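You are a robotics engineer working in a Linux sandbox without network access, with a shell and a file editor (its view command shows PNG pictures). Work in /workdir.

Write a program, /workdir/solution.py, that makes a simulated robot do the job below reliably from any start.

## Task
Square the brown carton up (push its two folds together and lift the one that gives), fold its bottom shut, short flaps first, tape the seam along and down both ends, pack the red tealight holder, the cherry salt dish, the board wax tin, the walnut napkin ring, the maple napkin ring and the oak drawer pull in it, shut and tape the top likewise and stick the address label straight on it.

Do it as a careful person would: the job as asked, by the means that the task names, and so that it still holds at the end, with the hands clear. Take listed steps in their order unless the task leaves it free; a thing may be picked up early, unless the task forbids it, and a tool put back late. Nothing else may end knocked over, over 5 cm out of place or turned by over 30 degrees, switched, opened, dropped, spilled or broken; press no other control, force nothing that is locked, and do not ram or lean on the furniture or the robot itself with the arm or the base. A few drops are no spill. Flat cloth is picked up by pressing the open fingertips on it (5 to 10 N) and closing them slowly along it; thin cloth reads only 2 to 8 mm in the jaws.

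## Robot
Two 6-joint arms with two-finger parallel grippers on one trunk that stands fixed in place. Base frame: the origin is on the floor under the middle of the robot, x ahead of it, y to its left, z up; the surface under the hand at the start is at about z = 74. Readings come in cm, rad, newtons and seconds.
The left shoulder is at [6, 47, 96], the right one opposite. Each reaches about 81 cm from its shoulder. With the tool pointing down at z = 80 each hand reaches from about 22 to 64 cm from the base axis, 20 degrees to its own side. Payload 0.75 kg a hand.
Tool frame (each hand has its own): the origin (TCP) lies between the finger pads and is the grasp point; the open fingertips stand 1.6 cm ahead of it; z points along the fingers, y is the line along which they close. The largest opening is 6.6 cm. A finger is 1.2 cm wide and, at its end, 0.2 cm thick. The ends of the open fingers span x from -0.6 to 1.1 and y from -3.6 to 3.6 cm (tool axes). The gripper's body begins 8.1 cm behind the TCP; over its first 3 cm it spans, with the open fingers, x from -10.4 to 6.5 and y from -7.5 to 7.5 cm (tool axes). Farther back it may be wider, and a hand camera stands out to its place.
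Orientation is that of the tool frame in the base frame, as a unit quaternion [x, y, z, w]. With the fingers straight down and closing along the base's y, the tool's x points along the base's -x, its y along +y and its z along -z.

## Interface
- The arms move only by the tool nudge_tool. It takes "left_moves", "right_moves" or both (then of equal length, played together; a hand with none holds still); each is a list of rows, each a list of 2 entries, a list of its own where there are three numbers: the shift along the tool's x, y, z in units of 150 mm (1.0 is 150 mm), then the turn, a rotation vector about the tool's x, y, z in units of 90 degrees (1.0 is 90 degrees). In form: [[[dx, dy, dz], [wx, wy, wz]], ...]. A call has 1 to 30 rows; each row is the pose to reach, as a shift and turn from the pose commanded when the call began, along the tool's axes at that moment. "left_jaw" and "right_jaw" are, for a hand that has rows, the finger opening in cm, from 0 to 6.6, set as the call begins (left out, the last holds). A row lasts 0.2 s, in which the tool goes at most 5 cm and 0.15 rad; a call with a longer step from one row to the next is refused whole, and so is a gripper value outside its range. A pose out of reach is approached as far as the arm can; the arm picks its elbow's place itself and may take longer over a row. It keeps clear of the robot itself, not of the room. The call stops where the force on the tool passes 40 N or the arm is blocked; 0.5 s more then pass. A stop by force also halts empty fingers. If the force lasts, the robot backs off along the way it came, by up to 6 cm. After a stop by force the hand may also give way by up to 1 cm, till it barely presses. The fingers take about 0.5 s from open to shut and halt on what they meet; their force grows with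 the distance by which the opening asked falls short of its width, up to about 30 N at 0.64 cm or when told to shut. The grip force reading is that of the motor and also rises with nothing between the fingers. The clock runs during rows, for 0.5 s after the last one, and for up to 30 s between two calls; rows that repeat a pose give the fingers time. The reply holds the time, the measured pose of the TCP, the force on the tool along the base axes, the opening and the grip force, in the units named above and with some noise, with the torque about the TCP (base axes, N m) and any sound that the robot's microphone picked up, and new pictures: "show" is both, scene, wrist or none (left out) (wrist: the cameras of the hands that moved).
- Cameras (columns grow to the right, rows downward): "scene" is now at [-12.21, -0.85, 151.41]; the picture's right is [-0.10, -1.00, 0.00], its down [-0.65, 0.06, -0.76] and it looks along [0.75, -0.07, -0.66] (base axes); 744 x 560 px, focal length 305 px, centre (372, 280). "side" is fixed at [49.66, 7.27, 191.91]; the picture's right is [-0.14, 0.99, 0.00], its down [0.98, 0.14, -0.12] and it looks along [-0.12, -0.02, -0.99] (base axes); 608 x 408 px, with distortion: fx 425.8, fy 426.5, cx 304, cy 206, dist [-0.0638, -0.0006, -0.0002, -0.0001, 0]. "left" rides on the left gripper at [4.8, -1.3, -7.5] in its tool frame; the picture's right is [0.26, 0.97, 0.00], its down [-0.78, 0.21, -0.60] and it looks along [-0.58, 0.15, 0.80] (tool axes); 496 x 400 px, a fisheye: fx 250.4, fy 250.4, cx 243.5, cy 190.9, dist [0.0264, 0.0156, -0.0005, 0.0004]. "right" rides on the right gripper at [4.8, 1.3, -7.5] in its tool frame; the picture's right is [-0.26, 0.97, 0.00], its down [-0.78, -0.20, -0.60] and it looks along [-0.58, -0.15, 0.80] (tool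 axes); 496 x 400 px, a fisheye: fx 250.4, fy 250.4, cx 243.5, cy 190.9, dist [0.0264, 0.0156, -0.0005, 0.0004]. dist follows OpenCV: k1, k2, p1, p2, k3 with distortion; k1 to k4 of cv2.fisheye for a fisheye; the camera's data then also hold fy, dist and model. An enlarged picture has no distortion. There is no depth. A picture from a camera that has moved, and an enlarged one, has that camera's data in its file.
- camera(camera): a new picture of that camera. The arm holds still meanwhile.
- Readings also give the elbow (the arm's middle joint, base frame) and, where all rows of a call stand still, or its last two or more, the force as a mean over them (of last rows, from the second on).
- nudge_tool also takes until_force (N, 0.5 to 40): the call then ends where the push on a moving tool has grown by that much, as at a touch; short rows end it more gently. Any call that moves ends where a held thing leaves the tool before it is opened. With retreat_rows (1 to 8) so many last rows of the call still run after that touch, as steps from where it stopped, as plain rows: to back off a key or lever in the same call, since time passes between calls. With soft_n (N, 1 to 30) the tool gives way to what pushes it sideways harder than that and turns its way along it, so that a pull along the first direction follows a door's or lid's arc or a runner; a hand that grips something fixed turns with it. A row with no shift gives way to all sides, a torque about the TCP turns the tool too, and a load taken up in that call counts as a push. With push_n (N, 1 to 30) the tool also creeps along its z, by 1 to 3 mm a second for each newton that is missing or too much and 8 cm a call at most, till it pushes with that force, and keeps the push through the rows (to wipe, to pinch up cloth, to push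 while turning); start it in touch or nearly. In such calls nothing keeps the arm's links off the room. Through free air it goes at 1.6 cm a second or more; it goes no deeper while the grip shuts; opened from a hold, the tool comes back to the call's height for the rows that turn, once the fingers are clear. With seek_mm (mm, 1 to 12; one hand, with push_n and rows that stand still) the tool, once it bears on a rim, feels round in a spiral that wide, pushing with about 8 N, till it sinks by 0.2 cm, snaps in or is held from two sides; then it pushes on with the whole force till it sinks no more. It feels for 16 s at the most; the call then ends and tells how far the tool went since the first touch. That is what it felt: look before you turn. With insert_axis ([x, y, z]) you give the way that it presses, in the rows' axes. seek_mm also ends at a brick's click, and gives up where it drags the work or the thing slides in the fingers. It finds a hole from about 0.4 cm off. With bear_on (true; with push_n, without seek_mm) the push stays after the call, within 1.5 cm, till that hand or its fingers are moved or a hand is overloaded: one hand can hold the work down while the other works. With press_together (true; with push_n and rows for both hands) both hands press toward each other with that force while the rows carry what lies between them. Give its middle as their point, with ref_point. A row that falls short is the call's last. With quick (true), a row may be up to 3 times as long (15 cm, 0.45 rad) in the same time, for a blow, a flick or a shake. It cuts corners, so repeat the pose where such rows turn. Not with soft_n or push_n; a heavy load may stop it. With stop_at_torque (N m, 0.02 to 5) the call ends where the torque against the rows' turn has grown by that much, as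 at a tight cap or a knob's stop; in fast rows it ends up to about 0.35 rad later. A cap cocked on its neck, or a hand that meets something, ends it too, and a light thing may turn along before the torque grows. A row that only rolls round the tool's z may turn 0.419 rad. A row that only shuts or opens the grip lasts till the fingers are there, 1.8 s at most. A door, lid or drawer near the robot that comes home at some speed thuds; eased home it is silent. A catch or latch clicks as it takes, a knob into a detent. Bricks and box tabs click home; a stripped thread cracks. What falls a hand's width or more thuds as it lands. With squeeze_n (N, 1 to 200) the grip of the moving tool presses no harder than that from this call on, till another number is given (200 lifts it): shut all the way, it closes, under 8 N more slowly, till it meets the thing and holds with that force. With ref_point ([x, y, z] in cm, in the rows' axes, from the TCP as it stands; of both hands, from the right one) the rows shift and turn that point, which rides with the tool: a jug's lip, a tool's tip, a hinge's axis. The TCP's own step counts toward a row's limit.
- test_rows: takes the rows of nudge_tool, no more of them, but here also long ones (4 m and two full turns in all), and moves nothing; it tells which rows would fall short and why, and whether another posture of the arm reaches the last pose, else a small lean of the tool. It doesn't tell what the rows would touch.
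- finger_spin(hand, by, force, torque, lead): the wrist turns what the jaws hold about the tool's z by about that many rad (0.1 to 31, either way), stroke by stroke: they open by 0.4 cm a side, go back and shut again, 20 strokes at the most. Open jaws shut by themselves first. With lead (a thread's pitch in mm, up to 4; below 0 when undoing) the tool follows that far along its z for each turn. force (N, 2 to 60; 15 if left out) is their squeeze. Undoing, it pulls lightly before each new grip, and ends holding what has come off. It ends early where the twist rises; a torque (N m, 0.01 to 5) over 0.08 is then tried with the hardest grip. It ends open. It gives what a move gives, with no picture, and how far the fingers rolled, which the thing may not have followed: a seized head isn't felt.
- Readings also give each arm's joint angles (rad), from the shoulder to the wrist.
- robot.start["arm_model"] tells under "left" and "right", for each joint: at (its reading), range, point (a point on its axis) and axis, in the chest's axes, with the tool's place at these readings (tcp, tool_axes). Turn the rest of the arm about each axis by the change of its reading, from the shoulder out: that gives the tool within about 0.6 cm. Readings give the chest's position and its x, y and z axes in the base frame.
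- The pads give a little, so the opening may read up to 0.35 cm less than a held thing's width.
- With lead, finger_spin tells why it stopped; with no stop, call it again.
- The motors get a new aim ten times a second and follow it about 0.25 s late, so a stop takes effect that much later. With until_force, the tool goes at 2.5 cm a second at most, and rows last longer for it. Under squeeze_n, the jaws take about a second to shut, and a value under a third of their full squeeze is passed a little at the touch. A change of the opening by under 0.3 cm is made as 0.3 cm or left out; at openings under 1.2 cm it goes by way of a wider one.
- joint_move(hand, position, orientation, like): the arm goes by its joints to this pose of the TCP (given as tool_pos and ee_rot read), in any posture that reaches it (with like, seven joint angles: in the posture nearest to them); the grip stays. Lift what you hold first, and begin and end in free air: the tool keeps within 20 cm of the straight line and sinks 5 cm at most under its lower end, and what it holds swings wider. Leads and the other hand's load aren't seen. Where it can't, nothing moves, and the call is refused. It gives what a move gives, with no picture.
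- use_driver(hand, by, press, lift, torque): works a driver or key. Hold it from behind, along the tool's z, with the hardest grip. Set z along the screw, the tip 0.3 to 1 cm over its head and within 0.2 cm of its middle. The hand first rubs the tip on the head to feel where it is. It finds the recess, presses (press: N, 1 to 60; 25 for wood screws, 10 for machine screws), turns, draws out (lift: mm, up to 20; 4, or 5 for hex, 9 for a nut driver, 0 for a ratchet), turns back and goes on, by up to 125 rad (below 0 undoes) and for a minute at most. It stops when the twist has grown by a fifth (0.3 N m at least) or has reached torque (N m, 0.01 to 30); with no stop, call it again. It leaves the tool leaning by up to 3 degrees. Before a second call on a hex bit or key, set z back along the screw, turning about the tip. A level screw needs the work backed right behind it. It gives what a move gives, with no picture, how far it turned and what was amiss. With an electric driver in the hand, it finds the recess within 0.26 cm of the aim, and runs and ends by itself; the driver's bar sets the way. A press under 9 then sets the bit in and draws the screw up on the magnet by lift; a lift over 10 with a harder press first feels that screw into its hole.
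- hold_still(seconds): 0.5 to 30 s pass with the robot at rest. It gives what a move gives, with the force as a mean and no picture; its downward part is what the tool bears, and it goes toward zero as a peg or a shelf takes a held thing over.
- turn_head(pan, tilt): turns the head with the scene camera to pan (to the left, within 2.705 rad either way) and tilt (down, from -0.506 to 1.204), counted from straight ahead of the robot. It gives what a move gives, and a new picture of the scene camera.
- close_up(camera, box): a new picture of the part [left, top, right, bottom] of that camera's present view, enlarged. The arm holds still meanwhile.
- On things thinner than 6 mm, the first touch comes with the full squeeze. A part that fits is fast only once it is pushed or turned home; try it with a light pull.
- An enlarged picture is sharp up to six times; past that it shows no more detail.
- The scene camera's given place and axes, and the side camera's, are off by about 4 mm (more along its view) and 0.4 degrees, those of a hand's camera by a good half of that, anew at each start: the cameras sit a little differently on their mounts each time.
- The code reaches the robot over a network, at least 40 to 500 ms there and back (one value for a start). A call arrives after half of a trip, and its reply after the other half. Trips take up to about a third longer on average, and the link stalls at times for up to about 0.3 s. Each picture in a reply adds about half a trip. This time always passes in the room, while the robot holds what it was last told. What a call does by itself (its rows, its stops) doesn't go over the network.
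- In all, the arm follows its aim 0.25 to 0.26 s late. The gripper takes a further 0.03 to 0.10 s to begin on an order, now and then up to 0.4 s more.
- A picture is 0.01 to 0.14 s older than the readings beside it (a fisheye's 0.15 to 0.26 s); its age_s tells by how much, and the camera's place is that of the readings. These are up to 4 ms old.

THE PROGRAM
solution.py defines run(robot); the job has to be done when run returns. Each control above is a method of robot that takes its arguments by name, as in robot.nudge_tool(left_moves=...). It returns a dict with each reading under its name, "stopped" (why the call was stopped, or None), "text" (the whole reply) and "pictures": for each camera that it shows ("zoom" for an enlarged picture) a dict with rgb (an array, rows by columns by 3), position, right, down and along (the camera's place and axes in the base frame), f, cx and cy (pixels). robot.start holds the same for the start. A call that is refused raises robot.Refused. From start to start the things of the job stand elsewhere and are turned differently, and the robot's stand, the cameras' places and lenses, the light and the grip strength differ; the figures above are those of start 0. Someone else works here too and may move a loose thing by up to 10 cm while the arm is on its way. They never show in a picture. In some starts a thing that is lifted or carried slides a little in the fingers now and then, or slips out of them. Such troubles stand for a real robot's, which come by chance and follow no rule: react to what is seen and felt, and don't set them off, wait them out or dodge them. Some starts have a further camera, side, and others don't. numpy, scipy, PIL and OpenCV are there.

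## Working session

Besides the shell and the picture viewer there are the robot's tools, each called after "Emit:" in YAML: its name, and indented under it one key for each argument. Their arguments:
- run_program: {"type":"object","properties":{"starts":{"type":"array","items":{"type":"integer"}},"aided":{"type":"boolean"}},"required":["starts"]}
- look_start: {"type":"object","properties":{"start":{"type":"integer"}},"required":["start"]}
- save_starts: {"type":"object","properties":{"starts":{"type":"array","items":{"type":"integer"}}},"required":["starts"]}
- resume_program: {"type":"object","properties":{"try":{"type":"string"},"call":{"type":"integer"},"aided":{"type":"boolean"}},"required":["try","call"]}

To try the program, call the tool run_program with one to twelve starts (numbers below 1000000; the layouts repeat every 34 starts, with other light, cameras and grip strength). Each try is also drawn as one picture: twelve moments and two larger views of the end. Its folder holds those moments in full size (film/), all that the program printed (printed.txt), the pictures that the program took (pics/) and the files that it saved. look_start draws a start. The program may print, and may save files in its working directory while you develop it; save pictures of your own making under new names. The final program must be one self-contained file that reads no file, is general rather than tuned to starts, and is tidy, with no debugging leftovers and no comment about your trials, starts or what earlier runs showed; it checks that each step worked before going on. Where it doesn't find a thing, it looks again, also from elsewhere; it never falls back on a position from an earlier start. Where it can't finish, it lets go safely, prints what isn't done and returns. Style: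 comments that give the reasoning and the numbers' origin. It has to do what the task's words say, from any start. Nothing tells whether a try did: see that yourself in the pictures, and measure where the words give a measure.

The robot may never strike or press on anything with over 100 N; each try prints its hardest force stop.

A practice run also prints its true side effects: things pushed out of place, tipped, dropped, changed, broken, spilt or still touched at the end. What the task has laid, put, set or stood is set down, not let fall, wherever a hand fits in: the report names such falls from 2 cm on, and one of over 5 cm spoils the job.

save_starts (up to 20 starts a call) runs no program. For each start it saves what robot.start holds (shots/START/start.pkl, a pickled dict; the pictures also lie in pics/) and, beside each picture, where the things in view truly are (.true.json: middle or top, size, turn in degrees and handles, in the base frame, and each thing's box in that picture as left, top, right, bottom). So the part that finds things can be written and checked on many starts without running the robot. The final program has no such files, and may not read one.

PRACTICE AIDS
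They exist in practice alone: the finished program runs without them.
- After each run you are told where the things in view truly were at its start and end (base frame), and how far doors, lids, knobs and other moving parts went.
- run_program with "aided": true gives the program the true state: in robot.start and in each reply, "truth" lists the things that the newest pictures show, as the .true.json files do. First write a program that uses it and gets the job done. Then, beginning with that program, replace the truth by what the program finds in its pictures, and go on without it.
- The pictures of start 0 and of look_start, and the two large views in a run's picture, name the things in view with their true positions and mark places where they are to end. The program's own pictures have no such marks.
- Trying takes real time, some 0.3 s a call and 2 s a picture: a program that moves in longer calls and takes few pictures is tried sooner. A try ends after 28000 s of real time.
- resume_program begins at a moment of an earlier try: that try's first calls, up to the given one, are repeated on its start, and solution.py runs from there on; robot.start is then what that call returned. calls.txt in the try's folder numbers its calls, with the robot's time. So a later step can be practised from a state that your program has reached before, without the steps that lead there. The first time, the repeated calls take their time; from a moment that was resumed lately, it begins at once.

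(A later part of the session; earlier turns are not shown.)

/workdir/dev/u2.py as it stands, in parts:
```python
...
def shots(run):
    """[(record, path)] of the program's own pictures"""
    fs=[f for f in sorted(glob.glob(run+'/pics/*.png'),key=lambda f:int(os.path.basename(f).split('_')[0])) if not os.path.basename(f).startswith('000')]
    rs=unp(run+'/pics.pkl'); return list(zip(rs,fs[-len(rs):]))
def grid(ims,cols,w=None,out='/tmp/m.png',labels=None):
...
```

```bash
cd /workdir/dev/p; cat c_things.py g_fold.py
```

```text
# ---------------------------------------------------------------------------------------------
# Finding things by their edges
# ---------------------------------------------------------------------------------------------

class Edges:
    """How well strokes in space agree with the edges in a picture.

    A stroke is a pair of points close together on an edge of a thing. Each pixel holds its edge's
    direction as (cos, sin) of twice the angle, so the lighter side doesn't matter. Its length
    levels off toward 1 above the contrast of wood grain, so one strong edge outweighs nothing.
    """

    GRAIN = 0.002  # squared step of the log colour from pixel to pixel that counts half

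    def __init__(self, view):
        self.view = view
        down, right = np.gradient(blurred(np.log(view.rgb + 10), 1.0), axis=(0, 1))
        field = np.dstack([(right ** 2 - down ** 2).sum(axis=2), 2 * (right * down).sum(axis=2)])
        field /= np.linalg.norm(field, axis=2, keepdims=True) + self.GRAIN
        field[[0, -1]] = field[:, [0, -1]] = 0
        self.fields = {0: field}

    def agreement(self, strokes, blur=0):
        """From -1 to 1 for each stroke; blur, in pixels, lets near misses count."""
        if blur not in self.fields:
            self.fields[blur] = blurred(self.fields[0], blur)
        ends = self.view.project(strokes)
        u, v = np.moveaxis(ends[..., 1, :] - ends[..., 0, :], -1, 0)
        found = sample(self.fields[blur], ends.mean(axis=-2))
        return (found[..., 0] * (v * v - u * u) - found[..., 1] * 2 * u * v) / (u * u + v * v + 1e-9)

    def sweep(self, strokes, shifts, blur):
        """The mean agreement of the strokes at each of many level shifts."""
        middles, ends = strokes.mean(axis=1), self.view.project(strokes)
        u, v = (ends[:, 1] - ends[:, 0]).T
        wanted = np.column_stack([v * v - u * u, -2 * u * v]) / (u * u + v * v + 1e-9)[:, None]
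        self.agreement(strokes, blur)
        found = sample(self.fields[blur], self.view.project(middles + shifts[:, None]))
        return np.einsum('sij,ij->s', found, wanted) / len(strokes)


def level_grid(reach_x, reach_y, step):
    xs, ys = (np.arange(-int(r / step), int(r / step) + 1) * step for r in (reach_x, reach_y))
    return np.array([(x, y, 0) for x in xs for y in ys])


def climb(merit, start, steps, rounds=4):
    """Pattern search: tries each value a step up and down, and halves the steps when none helps."""
    best, steps = np.array(start, float), np.array(steps, float)
    top = merit(best)
    for _ in range(rounds):
        for _ in range(12):
            before = top
            for change in np.diag(steps)[steps > 0]:
                for trial in (best + change, best - change):
                    value = merit(trial)
                    if value > top:
                        best, top = trial, value
                        break
            if top == before:
                break
        steps /= 2
    return best, top


def line(a, b, spacing=1.5):
    """Strokes along a straight edge."""
    a, b = np.asarray(a, float), np.asarray(b, float)
    count = max(1, round(np.linalg.norm(b - a) / spacing))
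    shares = (np.arange(count)[:, None] + vec(0.4, 0.6)) / count
    return a + shares[..., None] * (b - a)


def circle(centre, radius, first=0, last=360, count=20):
    """Strokes along a level circle, or the part of it between two headings."""
    angles = rad(first + (last - first) * (np.arange(count)[:, None] + vec(0.4, 0.6)) / count)
    return centre + radius * np.stack([np.cos(angles), np.sin(angles), 0 * angles], -1)


def placed(points, x, y, yaw):
    """Points of a thing's own frame, with that frame set on the table."""
    return points @ about_z(rad(yaw)).T + vec(x, y, TABLE)


# ---------------------------------------------------------------------------------------------
# The carton
# ---------------------------------------------------------------------------------------------

# The carton's make: inner length and width, the walls' height, the flaps' reach, the card's
# thickness. The short flaps' creases lie one card lower, so that they fold in under the long ones.
LENGTH, WIDTH, HEIGHT, FLAP, CARD = 22.0, 16.0, 10.1, 8.1, 0.35
LONG, SHORT = [0, 2], [1, 3]  # walls and their flaps, counted round the tube


class Carton:
    """The carton's place and shape.

    Its state is x, y, yaw, the angle between a long and a short wall, and how far each flap is
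    folded in: four at the tube's upper or far end, then four at its lower or near end. It either
    lies on a long wall, or stands with its tube's middle at a height over the table.
    """

    def __init__(self, state, height=None):
        self.state, self.height = np.array(state, float), height
        self.fit = 0.0
        x, y, self.yaw, self.corner = self.state[:4]
        self.flaps = self.state[4:8]
        self.e = heading(self.yaw)  # along the long walls
        self.n = left_of(self.e)
        if height is None:
            self.centre = vec(x, y, TABLE + CARD + WIDTH / 2 * np.sin(rad(self.corner)))
            self.axes = np.array([self.e, Z, self.n])
        else:
            self.centre = vec(x, y, TABLE + height)
            self.axes = np.array([self.e, self.n, Z])
        self.top = self.centre + (HEIGHT + CARD) / 2 * Z  # of a standing carton's shut flaps

    def changed(self, entries, values):
        state = self.state.copy()
        state[entries] = values
        return Carton(state, self.height)

    def variants(self):
        """What the carton may look like after a step that broke off."""
        if self.height is None:
            return [self.changed(3, corner) for corner in (2, 25, 50, 70, 90)]
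        return [self.changed([4, 5, 6, 7], flaps * 2)
                for flaps in ([-45, 0], [0, 0], [-30, 88], [0, 88], [52, 88], [90, 90])]

    def creases(self):
        """The tube's four inner corners, halfway along it."""
        long, short = LENGTH / 2 * X, WIDTH / 2 * heading(self.corner)
        corners = np.array([-long - short, long - short, long + short, short - long])
        return self.centre + corners @ self.axes

    def panels(self):
        """Corners of the four walls and the eight flaps, in the middle of the card."""
        first = self.creases()
        along = np.roll(first, -1, axis=0) - first
        way = along / np.linalg.norm(along, axis=1, keepdims=True)
        tube = self.axes[2]
        out = np.cross(way, tube) * np.linalg.det(self.axes)
        first = first + out * CARD / 2
        half = HEIGHT / 2 - CARD * vec(0, 1, 0, 1)[:, None]
        quads = [np.stack([first - half * tube, first + along - half * tube,
                           first + along + half * tube, first + half * tube], 1)]
        for end, angles in ((1, self.state[4:8]), (-1, self.state[8:])):
            angles = rad(angles)[:, None]
            reach = FLAP * (end * tube * np.cos(angles) - out * np.sin(angles))
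            a = first + end * half * tube + 0.3 * way  # flaps are cut 0.3 narrower on each side
            b = a + along - 0.6 * way
            quads.append(np.stack([a, b, b + reach, a + reach], 1))
        return np.concatenate(quads)

    def distance(self, points):
        """From each of the points to the nearest card."""
        quads = self.panels()
        offsets = points[..., None, :] - quads[:, 0]
        for side in (quads[:, 1] - quads[:, 0], quads[:, 3] - quads[:, 0]):
            share = np.sum(offsets * side, axis=-1) / np.sum(side * side, axis=-1)
            offsets = offsets - np.clip(share, 0, 1)[..., None] * side
        return np.linalg.norm(offsets, axis=-1).min(axis=-1) - CARD / 2

    def tracing(self, camera):
        """The edges that a camera sees: each stroke's weights of the corners, and its panel."""
        quads = self.panels()
        weights = []
        for index, quad in enumerate(quads):
            if index < 4:
                sides = [1] if index % 2 or self.corner > 15 else []
            else:
                sides = [1, 2, 3] + [0] * int(abs(self.state[index]) > 15)
            for side in sides:
                a, b = 4 * index + side, 4 * index + (side + 1) % 4
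                length = np.linalg.norm(quad[side] - quad[(side + 1) % 4])
                weights.append(line(np.eye(48)[a], np.eye(48)[b], 1.5 * np.sqrt(2) / length))
        weights = np.concatenate(weights)
        points = weights.mean(axis=1) @ quads.reshape(-1, 3)
        rays = camera - points
        rays /= np.linalg.norm(rays, axis=1, keepdims=True)
        seen = points[:, 0] + rays[:, 0] * (DECK_TOP - points[:, 2]) / rays[:, 2] > DECK_FRONT
        for quad in quads:
            basis = np.linalg.inv([quad[1] - quad[0], quad[3] - quad[0],
                                   unit(np.cross(quad[1] - quad[0], quad[3] - quad[0]))])
            local, slope = (points - quad[0]) @ basis, rays @ basis
            distance = -local[:, 2] / (slope[:, 2] + 1e-12)
            hit = local[:, :2] + slope[:, :2] * distance[:, None]
            seen &= ~((distance > 0.25) & np.all((hit > 0) & (hit < 1), axis=1))
        weights = weights[seen]
        return weights, np.argmax(weights[:, 0], axis=1) // 4

    def strokes(self, weights):
        return weights @ self.panels().reshape(-1, 3)

    def flap_fit(self, edges, flap, angle):
        """How well an upper flap would fit the picture at an angle; a few strokes prove little."""
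        carton = self.changed(4 + flap, angle)
        weights, panels = carton.tracing(edges.view.position)
        strokes = carton.strokes(weights[panels == 4 + flap])
        return edges.agreement(strokes, 1).sum() / (len(strokes) + 6) if len(strokes) else 0.0

    def refined(self, edges, entries, steps):
        """The same carton with some entries of its state fitted to a picture."""
        carton = self
        for blur, share in ((3, 1), (1, 0.3)):
            weights = carton.tracing(edges.view.position)[0]

            def merit(values):
                return edges.agreement(self.changed(entries, values).strokes(weights), blur).mean()

            values, _ = climb(merit, carton.state[entries], np.multiply(steps, share), 3)
            carton = self.changed(entries, values)
        carton.fit = edges.agreement(carton.strokes(weights)).mean()
        return carton

    def located(self, edges, reach, turns):
        """The same carton, looked for within reach (x, y) of its place and at these turns."""
        shifts = level_grid(*reach, 1.0)
        blur = round(0.45 * edges.view.scale(self.centre))
        leads = []
        for by in turns:
            turned = self.changed(2, self.yaw + by)
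            strokes = turned.strokes(turned.tracing(edges.view.position)[0])
            scores = edges.sweep(strokes[::2], shifts, blur)
            x, y = self.state[:2] + shifts[np.argmax(scores), :2]
            leads.append((scores.max(), x, y, turned.yaw))
        found = [self.changed([0, 1, 2], lead[1:]).refined(edges, [0, 1, 2], [0.5, 0.5, 1.5])
                 for lead in sorted(leads)[-4:]]
        return max(found, key=lambda carton: carton.fit)


FLAT = [2] + [0] * 8  # the shape of the carton as it comes


# ---------------------------------------------------------------------------------------------
# The other things
# ---------------------------------------------------------------------------------------------

def block(low, high):
    return np.array(list(itertools.product(*zip(low, high))), float)


def lathed(*profile):
    """Points on a turned shape given as (radius, height) pairs."""
    return np.concatenate([circle(z * Z, r, count=24).mean(axis=1) for r, z in profile])


def rectangle(x0, x1, y0, y1, z):
    corners = [(x0, y0, z), (x1, y0, z), (x1, y1, z), (x0, y1, z)]
    return np.concatenate([line(a, b, 1.0) for a, b in zip(corners, corners[1:] + corners[:1])])


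def silhouette(view, points):
    """Strokes round the outline of a convex thing."""
    hull = cv2.convexHull(view.project(points).astype(np.float32), returnPoints=False).ravel()
    return np.concatenate([line(points[a], points[b], 0.8) for a, b in zip(hull, np.roll(hull, -1))])


class Thing:
    """A rigid thing on the table, known by its outline, some marks on it and its tint.

    All points are in the thing's own frame, with z from its foot. A tint is the log of the
    colour less that of the table's wood, as (red - green, blue - green, green).
    """

    def __init__(self, name, solid, marks, spots, tint, bulk, period=0, foot=0.0):
        self.name, self.solid, self.marks = name, solid, marks
        self.spots, self.tint = np.array(spots, float), vec(*tint)
        self.bulk = bulk      # rounded boxes that contain it: x from, to, y from, to, rounding, top
        self.period = period  # the turn after which it looks the same; 0 if it is round
        self.foot = foot      # height of what it stands on, over the table
        self.place = None     # x, y, yaw where it was last seen

    def at(self, points, place=None):
        place = self.place if place is None else place
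        return placed(np.asarray(points, float), *place) + self.foot * Z

    def own(self, points, place):
        return (points - self.at(NONE, place)) @ about_z(rad(place[2]))

    def points(self, place=None):
        marks = self.marks.reshape(-1, 3)
        return self.at(marks if self.solid is None else np.concatenate([self.solid, marks]), place)

    def distance(self, points):
        """From each of the points to the thing."""
        own = self.own(points, self.place)
        gaps = []
        for x0, x1, y0, y1, rounding, top in self.bulk:
            aside = np.linalg.norm(own[..., :2] - np.clip(own[..., :2], (x0, y0), (x1, y1)), axis=-1)
            aside, above = aside - rounding, own[..., 2] - top
            gaps.append(np.where((aside > 0) & (above > 0), np.hypot(aside, above),
                                 np.maximum(aside, above)))
        return np.min(gaps, axis=0)

    def strokes(self, view, place):
        marks = self.at(self.marks, place)
        if self.solid is None:
            return marks
        return np.concatenate([silhouette(view, self.at(self.solid, place)), marks])

    def likeness(self, view, points):
        """How well the tint fits, from 0 to 1. Light and shade count less than hue."""
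        off = (sample(view.tints(), view.project(points)) - self.tint) / vec(0.11, 0.11, 0.45)
        return np.exp(-0.5 * np.sum(off ** 2, axis=-1)).mean(axis=-1)

    def find(self, edges, near, reach):
        """Its best place within reach (x, y) of a point, and its merit there, from 0 to 1."""
        view, shifts = edges.view, level_grid(*reach, 0.7)
        blur = round(0.3 * view.scale(vec(*near[:2], TABLE)))
        leads = []
        for yaw in np.arange(0, self.period, 5) if self.period else [0]:
            place = (*near[:2], yaw)
            likeness = self.likeness(view, self.at(self.spots, place) + shifts[:, None])
            likely = np.argsort(likeness)[-300:]
            scores = edges.sweep(self.strokes(view, place), shifts[likely], blur) * likeness[likely]
            leads += [(scores[i], *(near[:2] + shifts[likely[i], :2]), yaw)
                      for i in np.argsort(scores)[-3:]]
        found = [self.traced(edges, lead[1:]) for lead in sorted(leads)[-3:]]
        return max(((place, fit * np.sqrt(self.likeness(view, self.at(self.spots, place))))
                    for place, fit in found), key=lambda pair: pair[1])

    def traced(self, edges, place, stages=((3, 0.4), (1, 0.1))):
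        """The nearby place that suits the edges best, by stages of (blur, step), and its fit."""
        for blur, step in stages:
            own = self.own(self.strokes(edges.view, place), place)
            place, _ = climb(lambda at: edges.agreement(self.at(own, at), blur).mean(), place,
                             [step, step, 5 * step * bool(self.period)], 3)
        return place, edges.agreement(self.at(own, place)).mean()


BOARD = 1.2  # the goods wait on a board this thick


def ring_of_spots(radius, z):
    return circle(z * Z, radius, count=10).mean(axis=1)


def good(name, profile, mark, spot, tint):
    """A round ware, from its profile and the radii of a circle and of its tint on its top."""
    radius, top = max(r for r, _ in profile), profile[-1][1]
    marks = circle(top * Z, mark) if mark else np.zeros((0, 2, 3))
    return Thing(name, lathed(*profile), marks, ring_of_spots(spot, top), tint,
                 [(0, 0, 0, 0, radius, top)], foot=BOARD)


# Sizes and tints are those of the wares, the gun and the label as the scene camera shows them.
def make_goods():
    """In the task's order."""
    barrel = [(2.1, 0), (2.44, 1), (2.44, 2), (2.1, 3)]
    return [
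        Thing('red tealight holder', block((-2.6, -2.6, 0), (2.6, 2.6, 3.4)), circle(3.4 * Z, 2),
              ring_of_spots(2.3, 3.4), (0.4, 0.19, -0.58), [(-2.6, 2.6, -2.6, 2.6, 0, 3.4)], 90, BOARD),
        good('cherry salt dish', [(2.1, 0), (2.77, 0.75), (2.77, 3)], 2.33, 2.55, (0.19, -0.02, -0.16)),
        good('board wax tin', [(2.6, 0), (2.7, 2.3)], 2.3, 1.8, (-0.4, 0.1, -0.3)),
        good('walnut napkin ring', barrel, 1.68, 1.85, (-0.01, 0.17, -0.48)),
        good('maple napkin ring', barrel, 1.68, 1.85, (-0.11, 0.15, 0.24)),
        good('oak drawer pull', [(2.08, 2.9), (1.3, 3.5)], None, 1.0, (0, 0, -0.09))]


def make_board():
    spots = [(x, y, BOARD) for x in (-8.2, 0, 8.2) for y in (-12.2, -4.4, 4.4, 12.2)]
    return Thing('board of goods', None, rectangle(-9, 9, -13, 13, BOARD), spots,
                 (-0.28, 0.2, -0.35), [(-9, 9, -13, 13, 0, BOARD)], 180)


def make_gun():
    """The tape gun on its side: origin under the roll's hub, x from the handle to the roller."""
    marks = np.concatenate([circle(5.3 * Z, 3.75), circle(5.3 * Z, 5.4),
                            circle(vec(10.6, -6, 5.4), 1.22, count=10)])
    spots = list(ring_of_spots(2.5, 5.3)) + [(x, -2.6, 4.5) for x in range(-17, -7, 2)]
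    bulk = [(0, 0, 0, 0, 5.4, 5.8), (5, 10, -6, -2, 2, 5.8), (-18, -5, -2.6, -2.6, 1.2, 4.7),
            (-7, -4, -2, 2, 0, 0.5)]
    return Thing('tape gun', block((-18.85, -3.6, 1.7), (-6.2, -1.6, 4.5)), marks, spots,
                 (0.79, 0.2, -0.8), bulk, 360)


def make_label():
    """The label in its feeder: origin under the label's middle, its free end toward -x."""
    marks = np.concatenate([rectangle(-5, 5, -3.5, 3.5, 7.5), rectangle(-2.6, 9.15, -5.9, 5.9, 7.3)[12:36]])
    spots = [(x, y, 7.5) for x in (-4.5, -1, 1.5, 4.5) for y in (-3.1, 3.1)]
    return Thing('address label', None, marks, spots, (-0.17, 0.26, 0.56),
                 [(-5, 9.3, -6, 6, 0, 7.6)], 360)


# ---------------------------------------------------------------------------------------------
# Folding the flaps at the carton's upper end
# ---------------------------------------------------------------------------------------------

def on_flap(angle, radius, force=0):
    """A fingertip on the outer face of a flap: (inward, up) from the crease, and the flap's push."""
    along = vec(np.sin(rad(angle)), np.cos(rad(angle)))
    out = vec(-along[1], along[0])
    return radius * along + CARD * out, force * out


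def in_air(inward, up):
    return vec(inward, up), vec(0, 0)


class Folding(Step):
    """Opposite flaps are always pushed at once, since the carton is too light to stay put."""

    def at_short_flaps(self, spot, push, leans):
        """Left hand at the near flap, right hand at the far one, each leaning outward.

        They also lean to their own sides, from tips on the other side of the seam, so that their
        bodies pass between the long flaps.
        """
        carton, poses = self.carton, []
        for side, lean in zip((-1, 1), leans):
            out, aside = side * carton.e, side * carton.n
            point = (carton.top + (LENGTH / 2 + CARD / 2 - spot[0]) * out + 2.5 * aside
                     + (spot[1] - 0.6) * Z)
            poses.append(tip_at(point, frame_zx(leaning((-aside, 15), (out, lean)), -aside),
                                push[1] * Z - push[0] * out))
        return poses

    def at_long_flaps(self, spot, push, lean):
        """Each hand at the long flap on its side, leaning outward, with its block outside."""
        carton, poses = self.carton, []
        for out, block_side in ((carton.n, carton.n), (-carton.n, 0.6 * carton.e - carton.n)):
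            point = carton.top + (WIDTH / 2 + CARD / 2 - spot[0]) * out + (spot[1] - 0.2) * Z
            poses.append(tip_at(point, frame_zx(leaning((out, lean)), -block_side),
                                push[1] * Z - push[0] * out))
        return poses

    def aside(self, poses, by, up):
        return [(pose[0] + side * by * self.carton.n + up * Z, pose[1]) for pose, side in zip(poses, (1, -1))]

    def spread_long_flaps(self):
        """Bends the long flaps out and down, which makes room for the hand that packs."""
        self.reach(self.at_long_flaps(*in_air(-2, 16), 15), left_jaw=0, right_jaw=0)
        self.hands([self.at_long_flaps(*in_air(2.5, up), 12) for up in (10.5, 6.3)], step=2)
        self.hands([self.at_long_flaps(*in_air(*spot), 10)
                    for spot in ((-2, 6.3), (-5, 4.5), (-6.5, 2), (-6.5, 0.3))], step=1)
        self.body.wait(3)
        self.hands([self.at_long_flaps(*in_air(*spot), 12) for spot in ((-5, 4), (-3, 9), (-6, 15))], step=2)
        self.bench.retire()
        self.bench.carton = self.carton.changed([4, 6], -45)
        self.bench.see_carton(shape=[4, 5, 6, 7], arm=self.left)
        if self.carton.flaps[LONG].max() > -30:
            raise Trouble('a long flap has sprung back')

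    def fold_short_flaps(self):
        """A crease springs back by up to 60 degrees, so the flaps go well into the carton."""
        start = in_air(-2.8 + min(0, 6.3 * np.sin(rad(self.carton.flaps[SHORT].min()))), 6.3)
        poses = self.at_short_flaps(*start, (15, -8))
        self.reach(self.aside(poses, 16, 7), left_jaw=0, right_jaw=0)
        self.hands([self.aside(poses, 4, 2.5), poses], step=2.5)
        for angle, radius, force, leans in ((-3, 6.3, 0, (15, -8)), (10, 6.3, 8, (15, -3)),
                                            (35, 6.3, 7, (16, 5)), (65, 6.2, 7, (18, 12)),
                                            (90, 5.6, 7, (18, 14)), (115, 5, 6, (10, 9)),
                                            (138, 4.6, 6, (3, 3)), (149, 4.4, 7, (0, 0))):
            self.hands([self.at_short_flaps(*on_flap(angle, radius, force), leans)], step=1)
            log_flaps(self, f'short {angle}')
        self.body.wait(4)
        self.hands([self.at_short_flaps(*in_air(*spot), leans) for spot, leans in (
            ((3.5, -1), (5, 3)), ((3, 5), (10, 3)), ((3, 9.5), (15, -8)))], step=1.5)
        self.hands([self.aside([arm.aim for arm in self.body.arms], by, up) for by, up in ((5, 2.5), (13, 6))])
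        log_flaps(self, 'short free')

    def short_flaps_down(self):
        self.bench.carton = self.carton.changed([5, 7], 88)
        edges = self.bench.see_carton()
        for flap in SHORT:
            down, up = (max(self.carton.flap_fit(edges, flap, angle) for angle in angles)
                        for angles in (range(76, 125, 4), range(-20, 60, 4)))
            log(f'  flap {flap} down {down:.2f} up {up:.2f}')
            if up > down + 0.1:
                self.bench.carton = self.carton.changed(4 + flap, 0)
        return self.carton.flaps[SHORT].min() > 0

    def fold_long_flaps(self):
        first = min(self.carton.flaps[LONG].min(), 0)
        outside = on_flap(first, 6.5)[0] + vec(-3.2, 0)
        self.reach(self.at_long_flaps(*in_air(outside[0] - 1, 16), 32))
        self.hands([self.at_long_flaps(*in_air(*outside), 32)], step=2.5)

        def push(*stages, **options):
            self.hands([self.at_long_flaps(*on_flap(angle, 6.4, force), 32) for angle, force in stages],
                       step=1, **options)
            log_flaps(self, f'long {stages[-1]}')

        push((first, 0), (first + 12, 4), (max(first + 30, 0), 7))
        # At 25 degrees they meet the edges of short flaps that aren't quite level, and have to
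        # wedge them down. The hands stay 1 cm farther apart than aimed, or 3 if that hasn't worked.
        for force in (8, 13, 18, 23):
            push((35, force), hold=2)
            if (self.body.lag(self.left) - self.body.lag(self.right)) @ self.carton.n < 1.8:
                break
        else:
            push((first, 0))
            raise Trouble('the long flaps jam on the short ones')
        push((60, 8), (80, 8), (91, 10))
        self.body.wait(6)
        self.hands([self.at_long_flaps(*in_air(*spot), 30) for spot in ((4.5, 4), (2, 8), (-4, 13))], step=2)
        self.bench.carton = self.carton.changed([4, 6], 52)

    def hold_shut(self):
        """The open left hand comes down astride the seam before the long flaps have sprung back far."""
        carton, body = self.carton, self.body
        R = frame_zy(-Z + 0.15 * carton.e, carton.n)
        spot = carton.top - 4 * carton.e
        self.bench.retire(self.right)
        self.fly(self.left, tip_at(spot + 9 * Z, R), left_jaw=6.6)
        log_flaps(self, 'above')
        body.go(self.left, [tip_at(spot + 4.5 * Z, R), tip_at(spot + 0.5 * Z, R, 6 * Z), tip_at(spot, R, 15 * Z)],
                step=1)
        log_flaps(self, 'held'); log_hand(self, 'held', self.left)
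        self.bench.carton = carton.changed([3, 4, 5, 6, 7], 90)
        self.bench.see_carton()

    def shut(self):
        self.bench.retire()
        self.bench.see_carton(shape=[4, 5, 6, 7], arm=self.left)
        if self.carton.flaps[LONG].max() < 25:  # else an earlier attempt has got beyond this
            self.fold_short_flaps()
            if not self.short_flaps_down():
                raise Trouble('a short flap has stayed up')
        self.fold_long_flaps()
        self.hold_shut()
```

```bash
cd /workdir; for s in 12 19 25; do echo "#### $s"; grep -nE "stopped|RETRY|spot red|gun|stands|away" runs/084_start$s/log.txt | cut -c1-190 | tail -22; done
```

```text
#### 12
49:  spot tape gun 3.0 [ 51.1 -41.1  -0.6] 0.87
50:  gun [ 51.1 -41.1  -0.6] [  0   2 -16]
51:  spot tape gun 3.0 [ 51.1 -41.1  -0.5] 0.87
52:  [139] gun gripped: r lag -0.0,-0.0,0.1 w 2.17 | C 35.1,-0.8,13.1 y-29 t90 w90
53:  [142] gun slid [ 51.1 -39.1 -16.6] [47.8, -38.9, 76.9]: r lag -0.1,0.0,0.0 w 4.96 | C 35.1,-0.8,13.1 y-29 t90 w90
54:  spot tape gun 3.0 [ 51.  -39.2 342.5] 0.67
55:  [147] gun gripped: r lag -0.0,0.1,0.1 w 2.17 | C 35.1,-0.8,13.1 y-29 t90 w90
56:  [149] stands: roller 43.4,-25.0,-8.4 rigid 43.9,-29.4,-8.9 p68 lean 18 lag 0.1,-0.0,0.3 w 2.17  f90 b90 C 35.1,-0.8,13.1 y-29 
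57:  [150] stopped: stopped in row 7 (right hand): the held thing left the tool; the commanded pose is now the measured one
58:RETRY [152] the tape gun has slipped out of the fingers ['g', 'seal', 'run', 'return_gun']
70:  spot tape gun 3.0 [ 47.3 -30.3 139.9] 0.03
71:  spot tape gun 12.0 [ 60.5 -35.4 123.1] 0.76
72:RETRY [172] there is no room to stand the tape gun up ['g', 'seal', 'run', 'lifting_place']
84:  spot tape gun 3.0 [ 60.5 -35.4 123.1] 0.74
85:RETRY [191] there is no room to stand the tape gun up ['g', 'seal', 'run', 'lifting_place']
97:  spot tape gun 3.0 [ 60.5 -35.4 123. ] 0.74
98:RETRY [210] there is no room to stand the tape gun up ['g', 'seal', 'run', 'lifting_place']
101:  spot tape gun 3.0 [ 60.5 -35.4 123. ] 0.74
102:  spot tape gun 3.0 [ 60.5 -35.4 123.1] 0.73
103:  [220] gun gripped: r lag -0.1,-0.0,0.0 w 2.2 | C 34.7,-0.2,13.1 y-27 t90 w88
104:  [224] gun slid [ 51.1 -41.1  -0.5] [47.7, -41.7, 76.9]: r lag -0.1,0.0,0.1 w 4.99 | C 34.7,-0.2,13.1 y-27 t90 w88
105:  spot tape gun 3.0 [ 50.9 -40.8  -0.5] 0.86
#### 19
48:  [127] gun gripped: r lag -0.0,0.0,0.0 w 2.16 | C 35.3,-1.7,13.1 y-29 t90 w91
49:  [128] stopped: stopped in row 8 (right hand): the held thing left the tool; the commanded pose is now the measured one
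50:RETRY [130] the tape gun has slipped out of the fingers ['g', 'seal', 'run', 'return_gun']
62:  spot tape gun 3.0 [ 47.2 -34.4 351. ] 0.10
63:  spot tape gun 12.0 [ 54.3 -35.5 351. ] 0.86
64:  gun [ 54.3 -35.5 351. ] [0 0 0]
65:  spot tape gun 3.0 [ 54.3 -35.6 350.9] 0.71
66:  [157] gun gripped: r lag 0.0,0.2,0.1 w 2.16 | C 35.5,-1.8,13.1 y-29 t90 w90
67:  [159] stands: roller 44.0,-21.6,-8.9 rigid 44.6,-22.2,-8.9 p67 lean 9 lag 0.1,0.1,0.2 w 2.16  f90 b90 C 35.5,-1.8,13.1 y-29 
68:  [160] stopped: stopped in row 13 (right hand): the held thing left the tool; the commanded pose is now the measured one
69:RETRY [162] the tape gun has slipped out of the fingers ['g', 'seal', 'run', 'return_gun']
81:  spot tape gun 3.0 [ 41.6 -20.4 142.5] 0.00
82:  spot tape gun 12.0 [ 52.5 -20.2 148.5] 0.08
83:  spot tape gun 20.0 [ 58.5 -21.6 135.2] 0.55
84:RETRY [184] there is no room to stand the tape gun up ['g', 'seal', 'run', 'lifting_place']
96:  spot tape gun 3.0 [ 58.5 -21.6 134.9] 0.53
97:RETRY [203] there is no room to stand the tape gun up ['g', 'seal', 'run', 'lifting_place']
100:  spot tape gun 3.0 [ 58.5 -21.6 135. ] 0.53
101:  spot tape gun 3.0 [ 58.5 -21.6 135. ] 0.53
102:  [213] gun gripped: r lag -0.1,-0.0,-0.1 w 2.05 | C 35.5,-1.2,13.1 y-29 t90 w88
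103:  [218] gun slid [ 46.1 -36.  355.8] [41.5, -36.7, 76.9]: r lag -0.0,0.1,0.0 w 5.0 | C 35.5,-1.2,13.1 y-29 t90 w88
104:  spot tape gun 3.0 [ 45.5 -35.8 354. ] 0.86
#### 25
150:  spot tape gun 3.0 [ 48.9 -29.1 345.4] 0.51
151:  [326] gun gripped: r lag -0.1,-0.0,-0.1 w 2.19 | C 36.6,0.5,5.2 y-32 t90 w90
152:  [328] stands: roller 36.4,-18.5,-0.8 rigid 37.5,-20.9,-1.0 p69 lean 13 lag 0.1,0.1,0.3 w 2.19 snap f90 b90 C 36.6,0.5,5.2 y-32 
153:  gun in hand [-0.3  4.5  0.4  0.3] 0.57
172:  [354] away: roller -13.6,-19.4,7.6 rigid -11.1,-20.1,8.1 p76 lean 5 lag 0.2,-0.0,-0.0 w 2.34  f90 b90 C 36.6,0.5,5.2 y-32 
173:  [358] stopped: stopped in row 16 (right hand): the held thing left the tool; the commanded pose is now the measured one
174:RETRY [360] the tape gun has slipped out of the fingers ['g', 'seal', 'run', 'return_gun']
186:  spot tape gun 3.0 [ 42.9 -24.4 287.2] 0.00
187:  spot tape gun 12.0 [ 51.2 -25.8 137.8] 0.04
188:  spot tape gun 20.0 [ 59.5 -29.7 133. ] 0.06
189:  spot tape gun 12.0 [ 49.4 -30.4 139.5] 0.00
190:RETRY [384] the tape gun can't be seen ['g', 'seal', 'run', 'spot']
202:  spot tape gun 3.0 [ 37.8 -24.8 274.9] 0.00
203:  spot tape gun 12.0 [ 51.7 -25.3 135. ] 0.04
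204:  spot tape gun 20.0 [ 59.5 -29.3 132. ] 0.08
205:  spot tape gun 12.0 [ 49.5 -30.1 139.1] 0.00
206:RETRY [409] the tape gun can't be seen ['g', 'seal', 'run', 'spot']
219:RETRY [428] the carton isn't where or how it should be ['g', 'seal', 'shut', 'hold_shut', 'see_carton']
222:  spot tape gun 3.0 [ 38.1 -25.3 276. ] 0.00
223:  spot tape gun 12.0 [ 51.7 -25.1 135. ] 0.04
224:  spot tape gun 20.0 [ 59.3 -31.3 130.2] 0.04
225:  spot tape gun 12.0 [ 49.4 -30.1 139. ] 0.00
```

```bash
cd /workdir; ls runs/084_start25 runs/084_start25/film | head -60; python3 - <<'E'
import sys; sys.path.insert(0,'dev')
from u2 import *
r='runs/084_start25'
sh=shots(r)
for rec,f in sh:
    if rec['n']>358 and rec['n']<390: print(rec['n'],f,'red tape gun' in rec['now'], {k:v for k,v in rec['truth']['red tape gun'].items() if k in('centre','yaw','tilt','handles')})
E
```

```text
runs/084_start25:
calls.txt
ck_over.pkl
ck_p1.pkl
ck_p2.pkl
ck_p3.pkl
ck_p4.pkl
ck_p5.pkl
ck_pack.pkl
ck_seen.pkl
ck_shunt.pkl
ck_spread.pkl
ck_square.pkl
ck_stand.pkl
ck_tape1.pkl
film
film.png
log.txt
moves.pkl
pics
pics.pkl
places.txt
printed.txt
solution.py
views.pkl

runs/084_start25/film:
00_0s.png
01_32s.png
02_68s.png
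03_113s.png
04_167s.png
05_233s.png
06_292s.png
07_413s.png
08_573s.png
09_710s.png
10_830s.png
11_935s.png
364 runs/084_start25/pics/414_zoom.png False {'centre': [15.5, -10.7, 106.7], 'yaw': -12.0, 'tilt': 95, 'handles': [[11.7, -9.3, 115.4]]}
366 runs/084_start25/pics/417_zoom.png False {'centre': [15.5, -10.7, 106.7], 'yaw': -12.0, 'tilt': 95, 'handles': [[11.7, -9.3, 115.4]]}
377 runs/084_start25/pics/428_zoom.png False {'centre': [15.5, -10.7, 106.7], 'yaw': -12.0, 'tilt': 95, 'handles': [[11.7, -9.3, 115.4]]}
378 runs/084_start25/pics/429_zoom.png False {'centre': [15.5, -10.7, 106.7], 'yaw': -12.0, 'tilt': 95, 'handles': [[11.7, -9.3, 115.4]]}
379 runs/084_start25/pics/430_zoom.png False {'centre': [15.5, -10.7, 106.7], 'yaw': -12.0, 'tilt': 95, 'handles': [[11.7, -9.3, 115.4]]}
381 runs/084_start25/pics/432_zoom.png False {'centre': [15.5, -10.7, 106.7], 'yaw': -12.0, 'tilt': 95, 'handles': [[11.7, -9.3, 115.4]]}
383 runs/084_start25/pics/434_zoom.png False {'centre': [15.5, -10.7, 106.7], 'yaw': -12.0, 'tilt': 95, 'handles': [[11.7, -9.3, 115.4]]}
389 runs/084_start25/pics/441_zoom.png False {'centre': [15.5, -10.7, 106.7], 'yaw': -12.0, 'tilt': 95, 'handles': [[11.7, -9.3, 115.4]]}
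```

```bash
cd /workdir; python3 - <<'E'
import sys; sys.path.insert(0,'dev')
from u2 import *
r='runs/084_start25'
grid([r+'/film/11_935s.png', r+'/pics/428_zoom.png', r+'/pics/429_zoom.png', 'runs/084_start12/film/'+sorted(os.listdir('runs/084_start12/film'))[8]],2,700)
E
sed -n 356,362p runs/084_start25/calls.txt | cut -c1-250
```

```text
356 771.6 s nudge_tool
357 774.8 s nudge_tool
358 778.6 s nudge_tool
359 779.9 s nudge_tool
360 781.9 s nudge_tool
361 785.3 s nudge_tool
362 786.1 s joint_move
```

View /tmp/m.png

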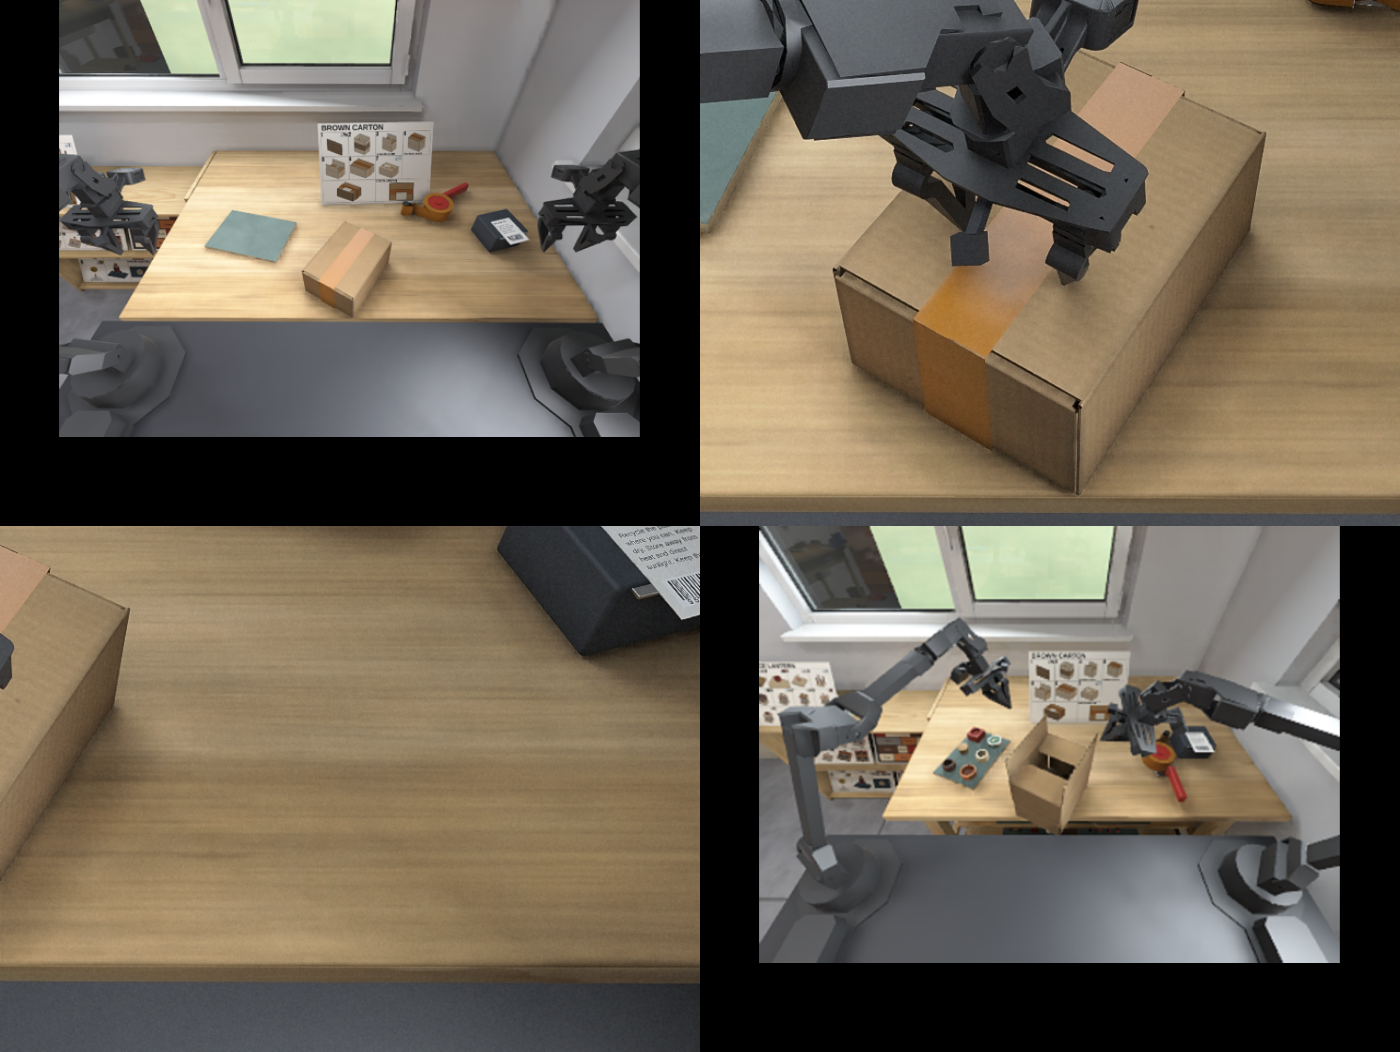

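```bash
cd /workdir; grep -l "" runs/07[6-9]_*/log.txt runs/08*_*/log.txt | while read f; do n=$(grep -c "held thing left" $f); last=$(grep -E "^== " $f | tail -1); if [ $n -gt 0 ]; then echo "$f $n $last"; grep -B1 "held thing left" $f | cut -c1-150; fi; done; ls -d runs/078_* runs/079_* runs/08[0-4]_* | sed 's/runs.//' | tr '\n' ' '
```

```text
runs/079_start12/log.txt 1 == stand at call 106
  [201] stands: roller 45.6,-23.9,-8.4 rigid 46.3,-28.1,-8.9 p69 lean 19 lag 0.1,0.1,0.2 w 2.17 snap f90 b90 C 35.9,0.6,13.1 y-31 
  [202] stopped: stopped in row 17 (right hand): the held thing left the tool; the commanded pose is now the measured one
runs/079_start21/log.txt 5 == spread at call 270
  [287] red tealight holder: l lag 1.6,-1.0,3.9 w 4.52 | C 35.9,-0.8,5.2 y-29 t90 w88
  [288] stopped: stopped in row 3 (left hand): the held thing left the tool; the commanded pose is now the measured one
RETRY [288] stopped in row 3 (left hand): the held thing left the tool; the commanded pose is now the measured one ['run', 'pack', 'go', 'move', 'move
--
  [373] board wax tin: l lag 0.2,0.0,0.3 w 4.99 | C 35.9,-0.8,5.2 y-29 t90 w88
  [374] stopped: stopped in row 5 (left hand): the held thing left the tool; the commanded pose is now the measured one
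RETRY [374] stopped in row 5 (left hand): the held thing left the tool; the commanded pose is now the measured one ['run', 'pack', 'go', 'move', 'move
--
C 35.9,-0.8,5.2 y-29 t90 w88 t l0 rnan fnan b-49
TROUBLE [374] stopped in row 5 (left hand): the held thing left the tool; the commanded pose is now the measured one ['run', 'pack', 'go', 'move']
runs/083_start21/log.txt 4 == label at call 453
  [230] red tealight holder: l lag 0.0,-0.0,0.0 w 5.15 | C 36.1,-0.9,5.2 y-29 t90 w91
  [231] stopped: stopped in row 5 (left hand): the held thing left the tool; the commanded pose is now the measured one
RETRY [231] stopped in row 5 (left hand): the held thing left the tool; the commanded pose is now the measured one ['run', 'pack', 'go', 'move', 'move
--
  [256] cherry salt dish: l lag 0.1,0.2,0.0 w 5.38 | C 36.1,-0.9,5.2 y-29 t90 w91
  [257] stopped: stopped in row 5 (left hand): the held thing left the tool; the commanded pose is now the measured one
RETRY [257] stopped in row 5 (left hand): the held thing left the tool; the commanded pose is now the measured one ['run', 'pack', 'go', 'move', 'move
runs/084_start12/log.txt 1 == stand at call 106
  [149] stands: roller 43.4,-25.0,-8.4 rigid 43.9,-29.4,-8.9 p68 lean 18 lag 0.1,-0.0,0.3 w 2.17  f90 b90 C 35.1,-0.8,13.1 y-29 
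  [150] stopped: stopped in row 7 (right hand): the held thing left the tool; the commanded pose is now the measured one
runs/084_start13/log.txt 2 == label at call 417
  [256] walnut napkin ring: l lag -0.2,0.1,-0.1 w 4.49 | C 36.3,-0.4,5.2 y-29 t90 w90
  [257] stopped: stopped in row 5 (left hand): the held thing left the tool; the commanded pose is now the measured one
RETRY [257] stopped in row 5 (left hand): the held thing left the tool; the commanded pose is now the measured one ['g', 'pack', 'go', 'move', 'move']
runs/084_start19/log.txt 2 == stand at call 94
  [127] gun gripped: r lag -0.0,0.0,0.0 w 2.16 | C 35.3,-1.7,13.1 y-29 t90 w91
  [128] stopped: stopped in row 8 (right hand): the held thing left the tool; the commanded pose is now the measured one
--
  [159] stands: roller 44.0,-21.6,-8.9 rigid 44.6,-22.2,-8.9 p67 lean 9 lag 0.1,0.1,0.2 w 2.16  f90 b90 C 35.5,-1.8,13.1 y-29 
  [160] stopped: stopped in row 13 (right hand): the held thing left the tool; the commanded pose is now the measured one
runs/084_start25/log.txt 1 == pack at call 291
  [354] away: roller -13.6,-19.4,7.6 rigid -11.1,-20.1,8.1 p76 lean 5 lag 0.2,-0.0,-0.0 w 2.34  f90 b90 C 36.6,0.5,5.2 y-32 
  [358] stopped: stopped in row 16 (right hand): the held thing left the tool; the commanded pose is now the measured one
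078_start1 078_start10 078_start11 078_start12 078_start2 078_start3 078_start4 078_start7 078_start8 078_start9 079_start12 079_start15 079_start17 079_start21 079_start22 079_start24 079_start29 079_start3 079_start4 080_start4 081_start12 082_start11 082_start13 082_start15 082_start19 082_start22 082_start24 082_start26 082_start28 082_start29 082_start31 083_start12 083_start15 083_start17 083_start21 083_start24 083_start26 083_start3 083_start4 084_start12 084_start13 084_start14 084_start15 084_start16 084_start19 084_start22 084_start25 084_start26 084_start29 
```

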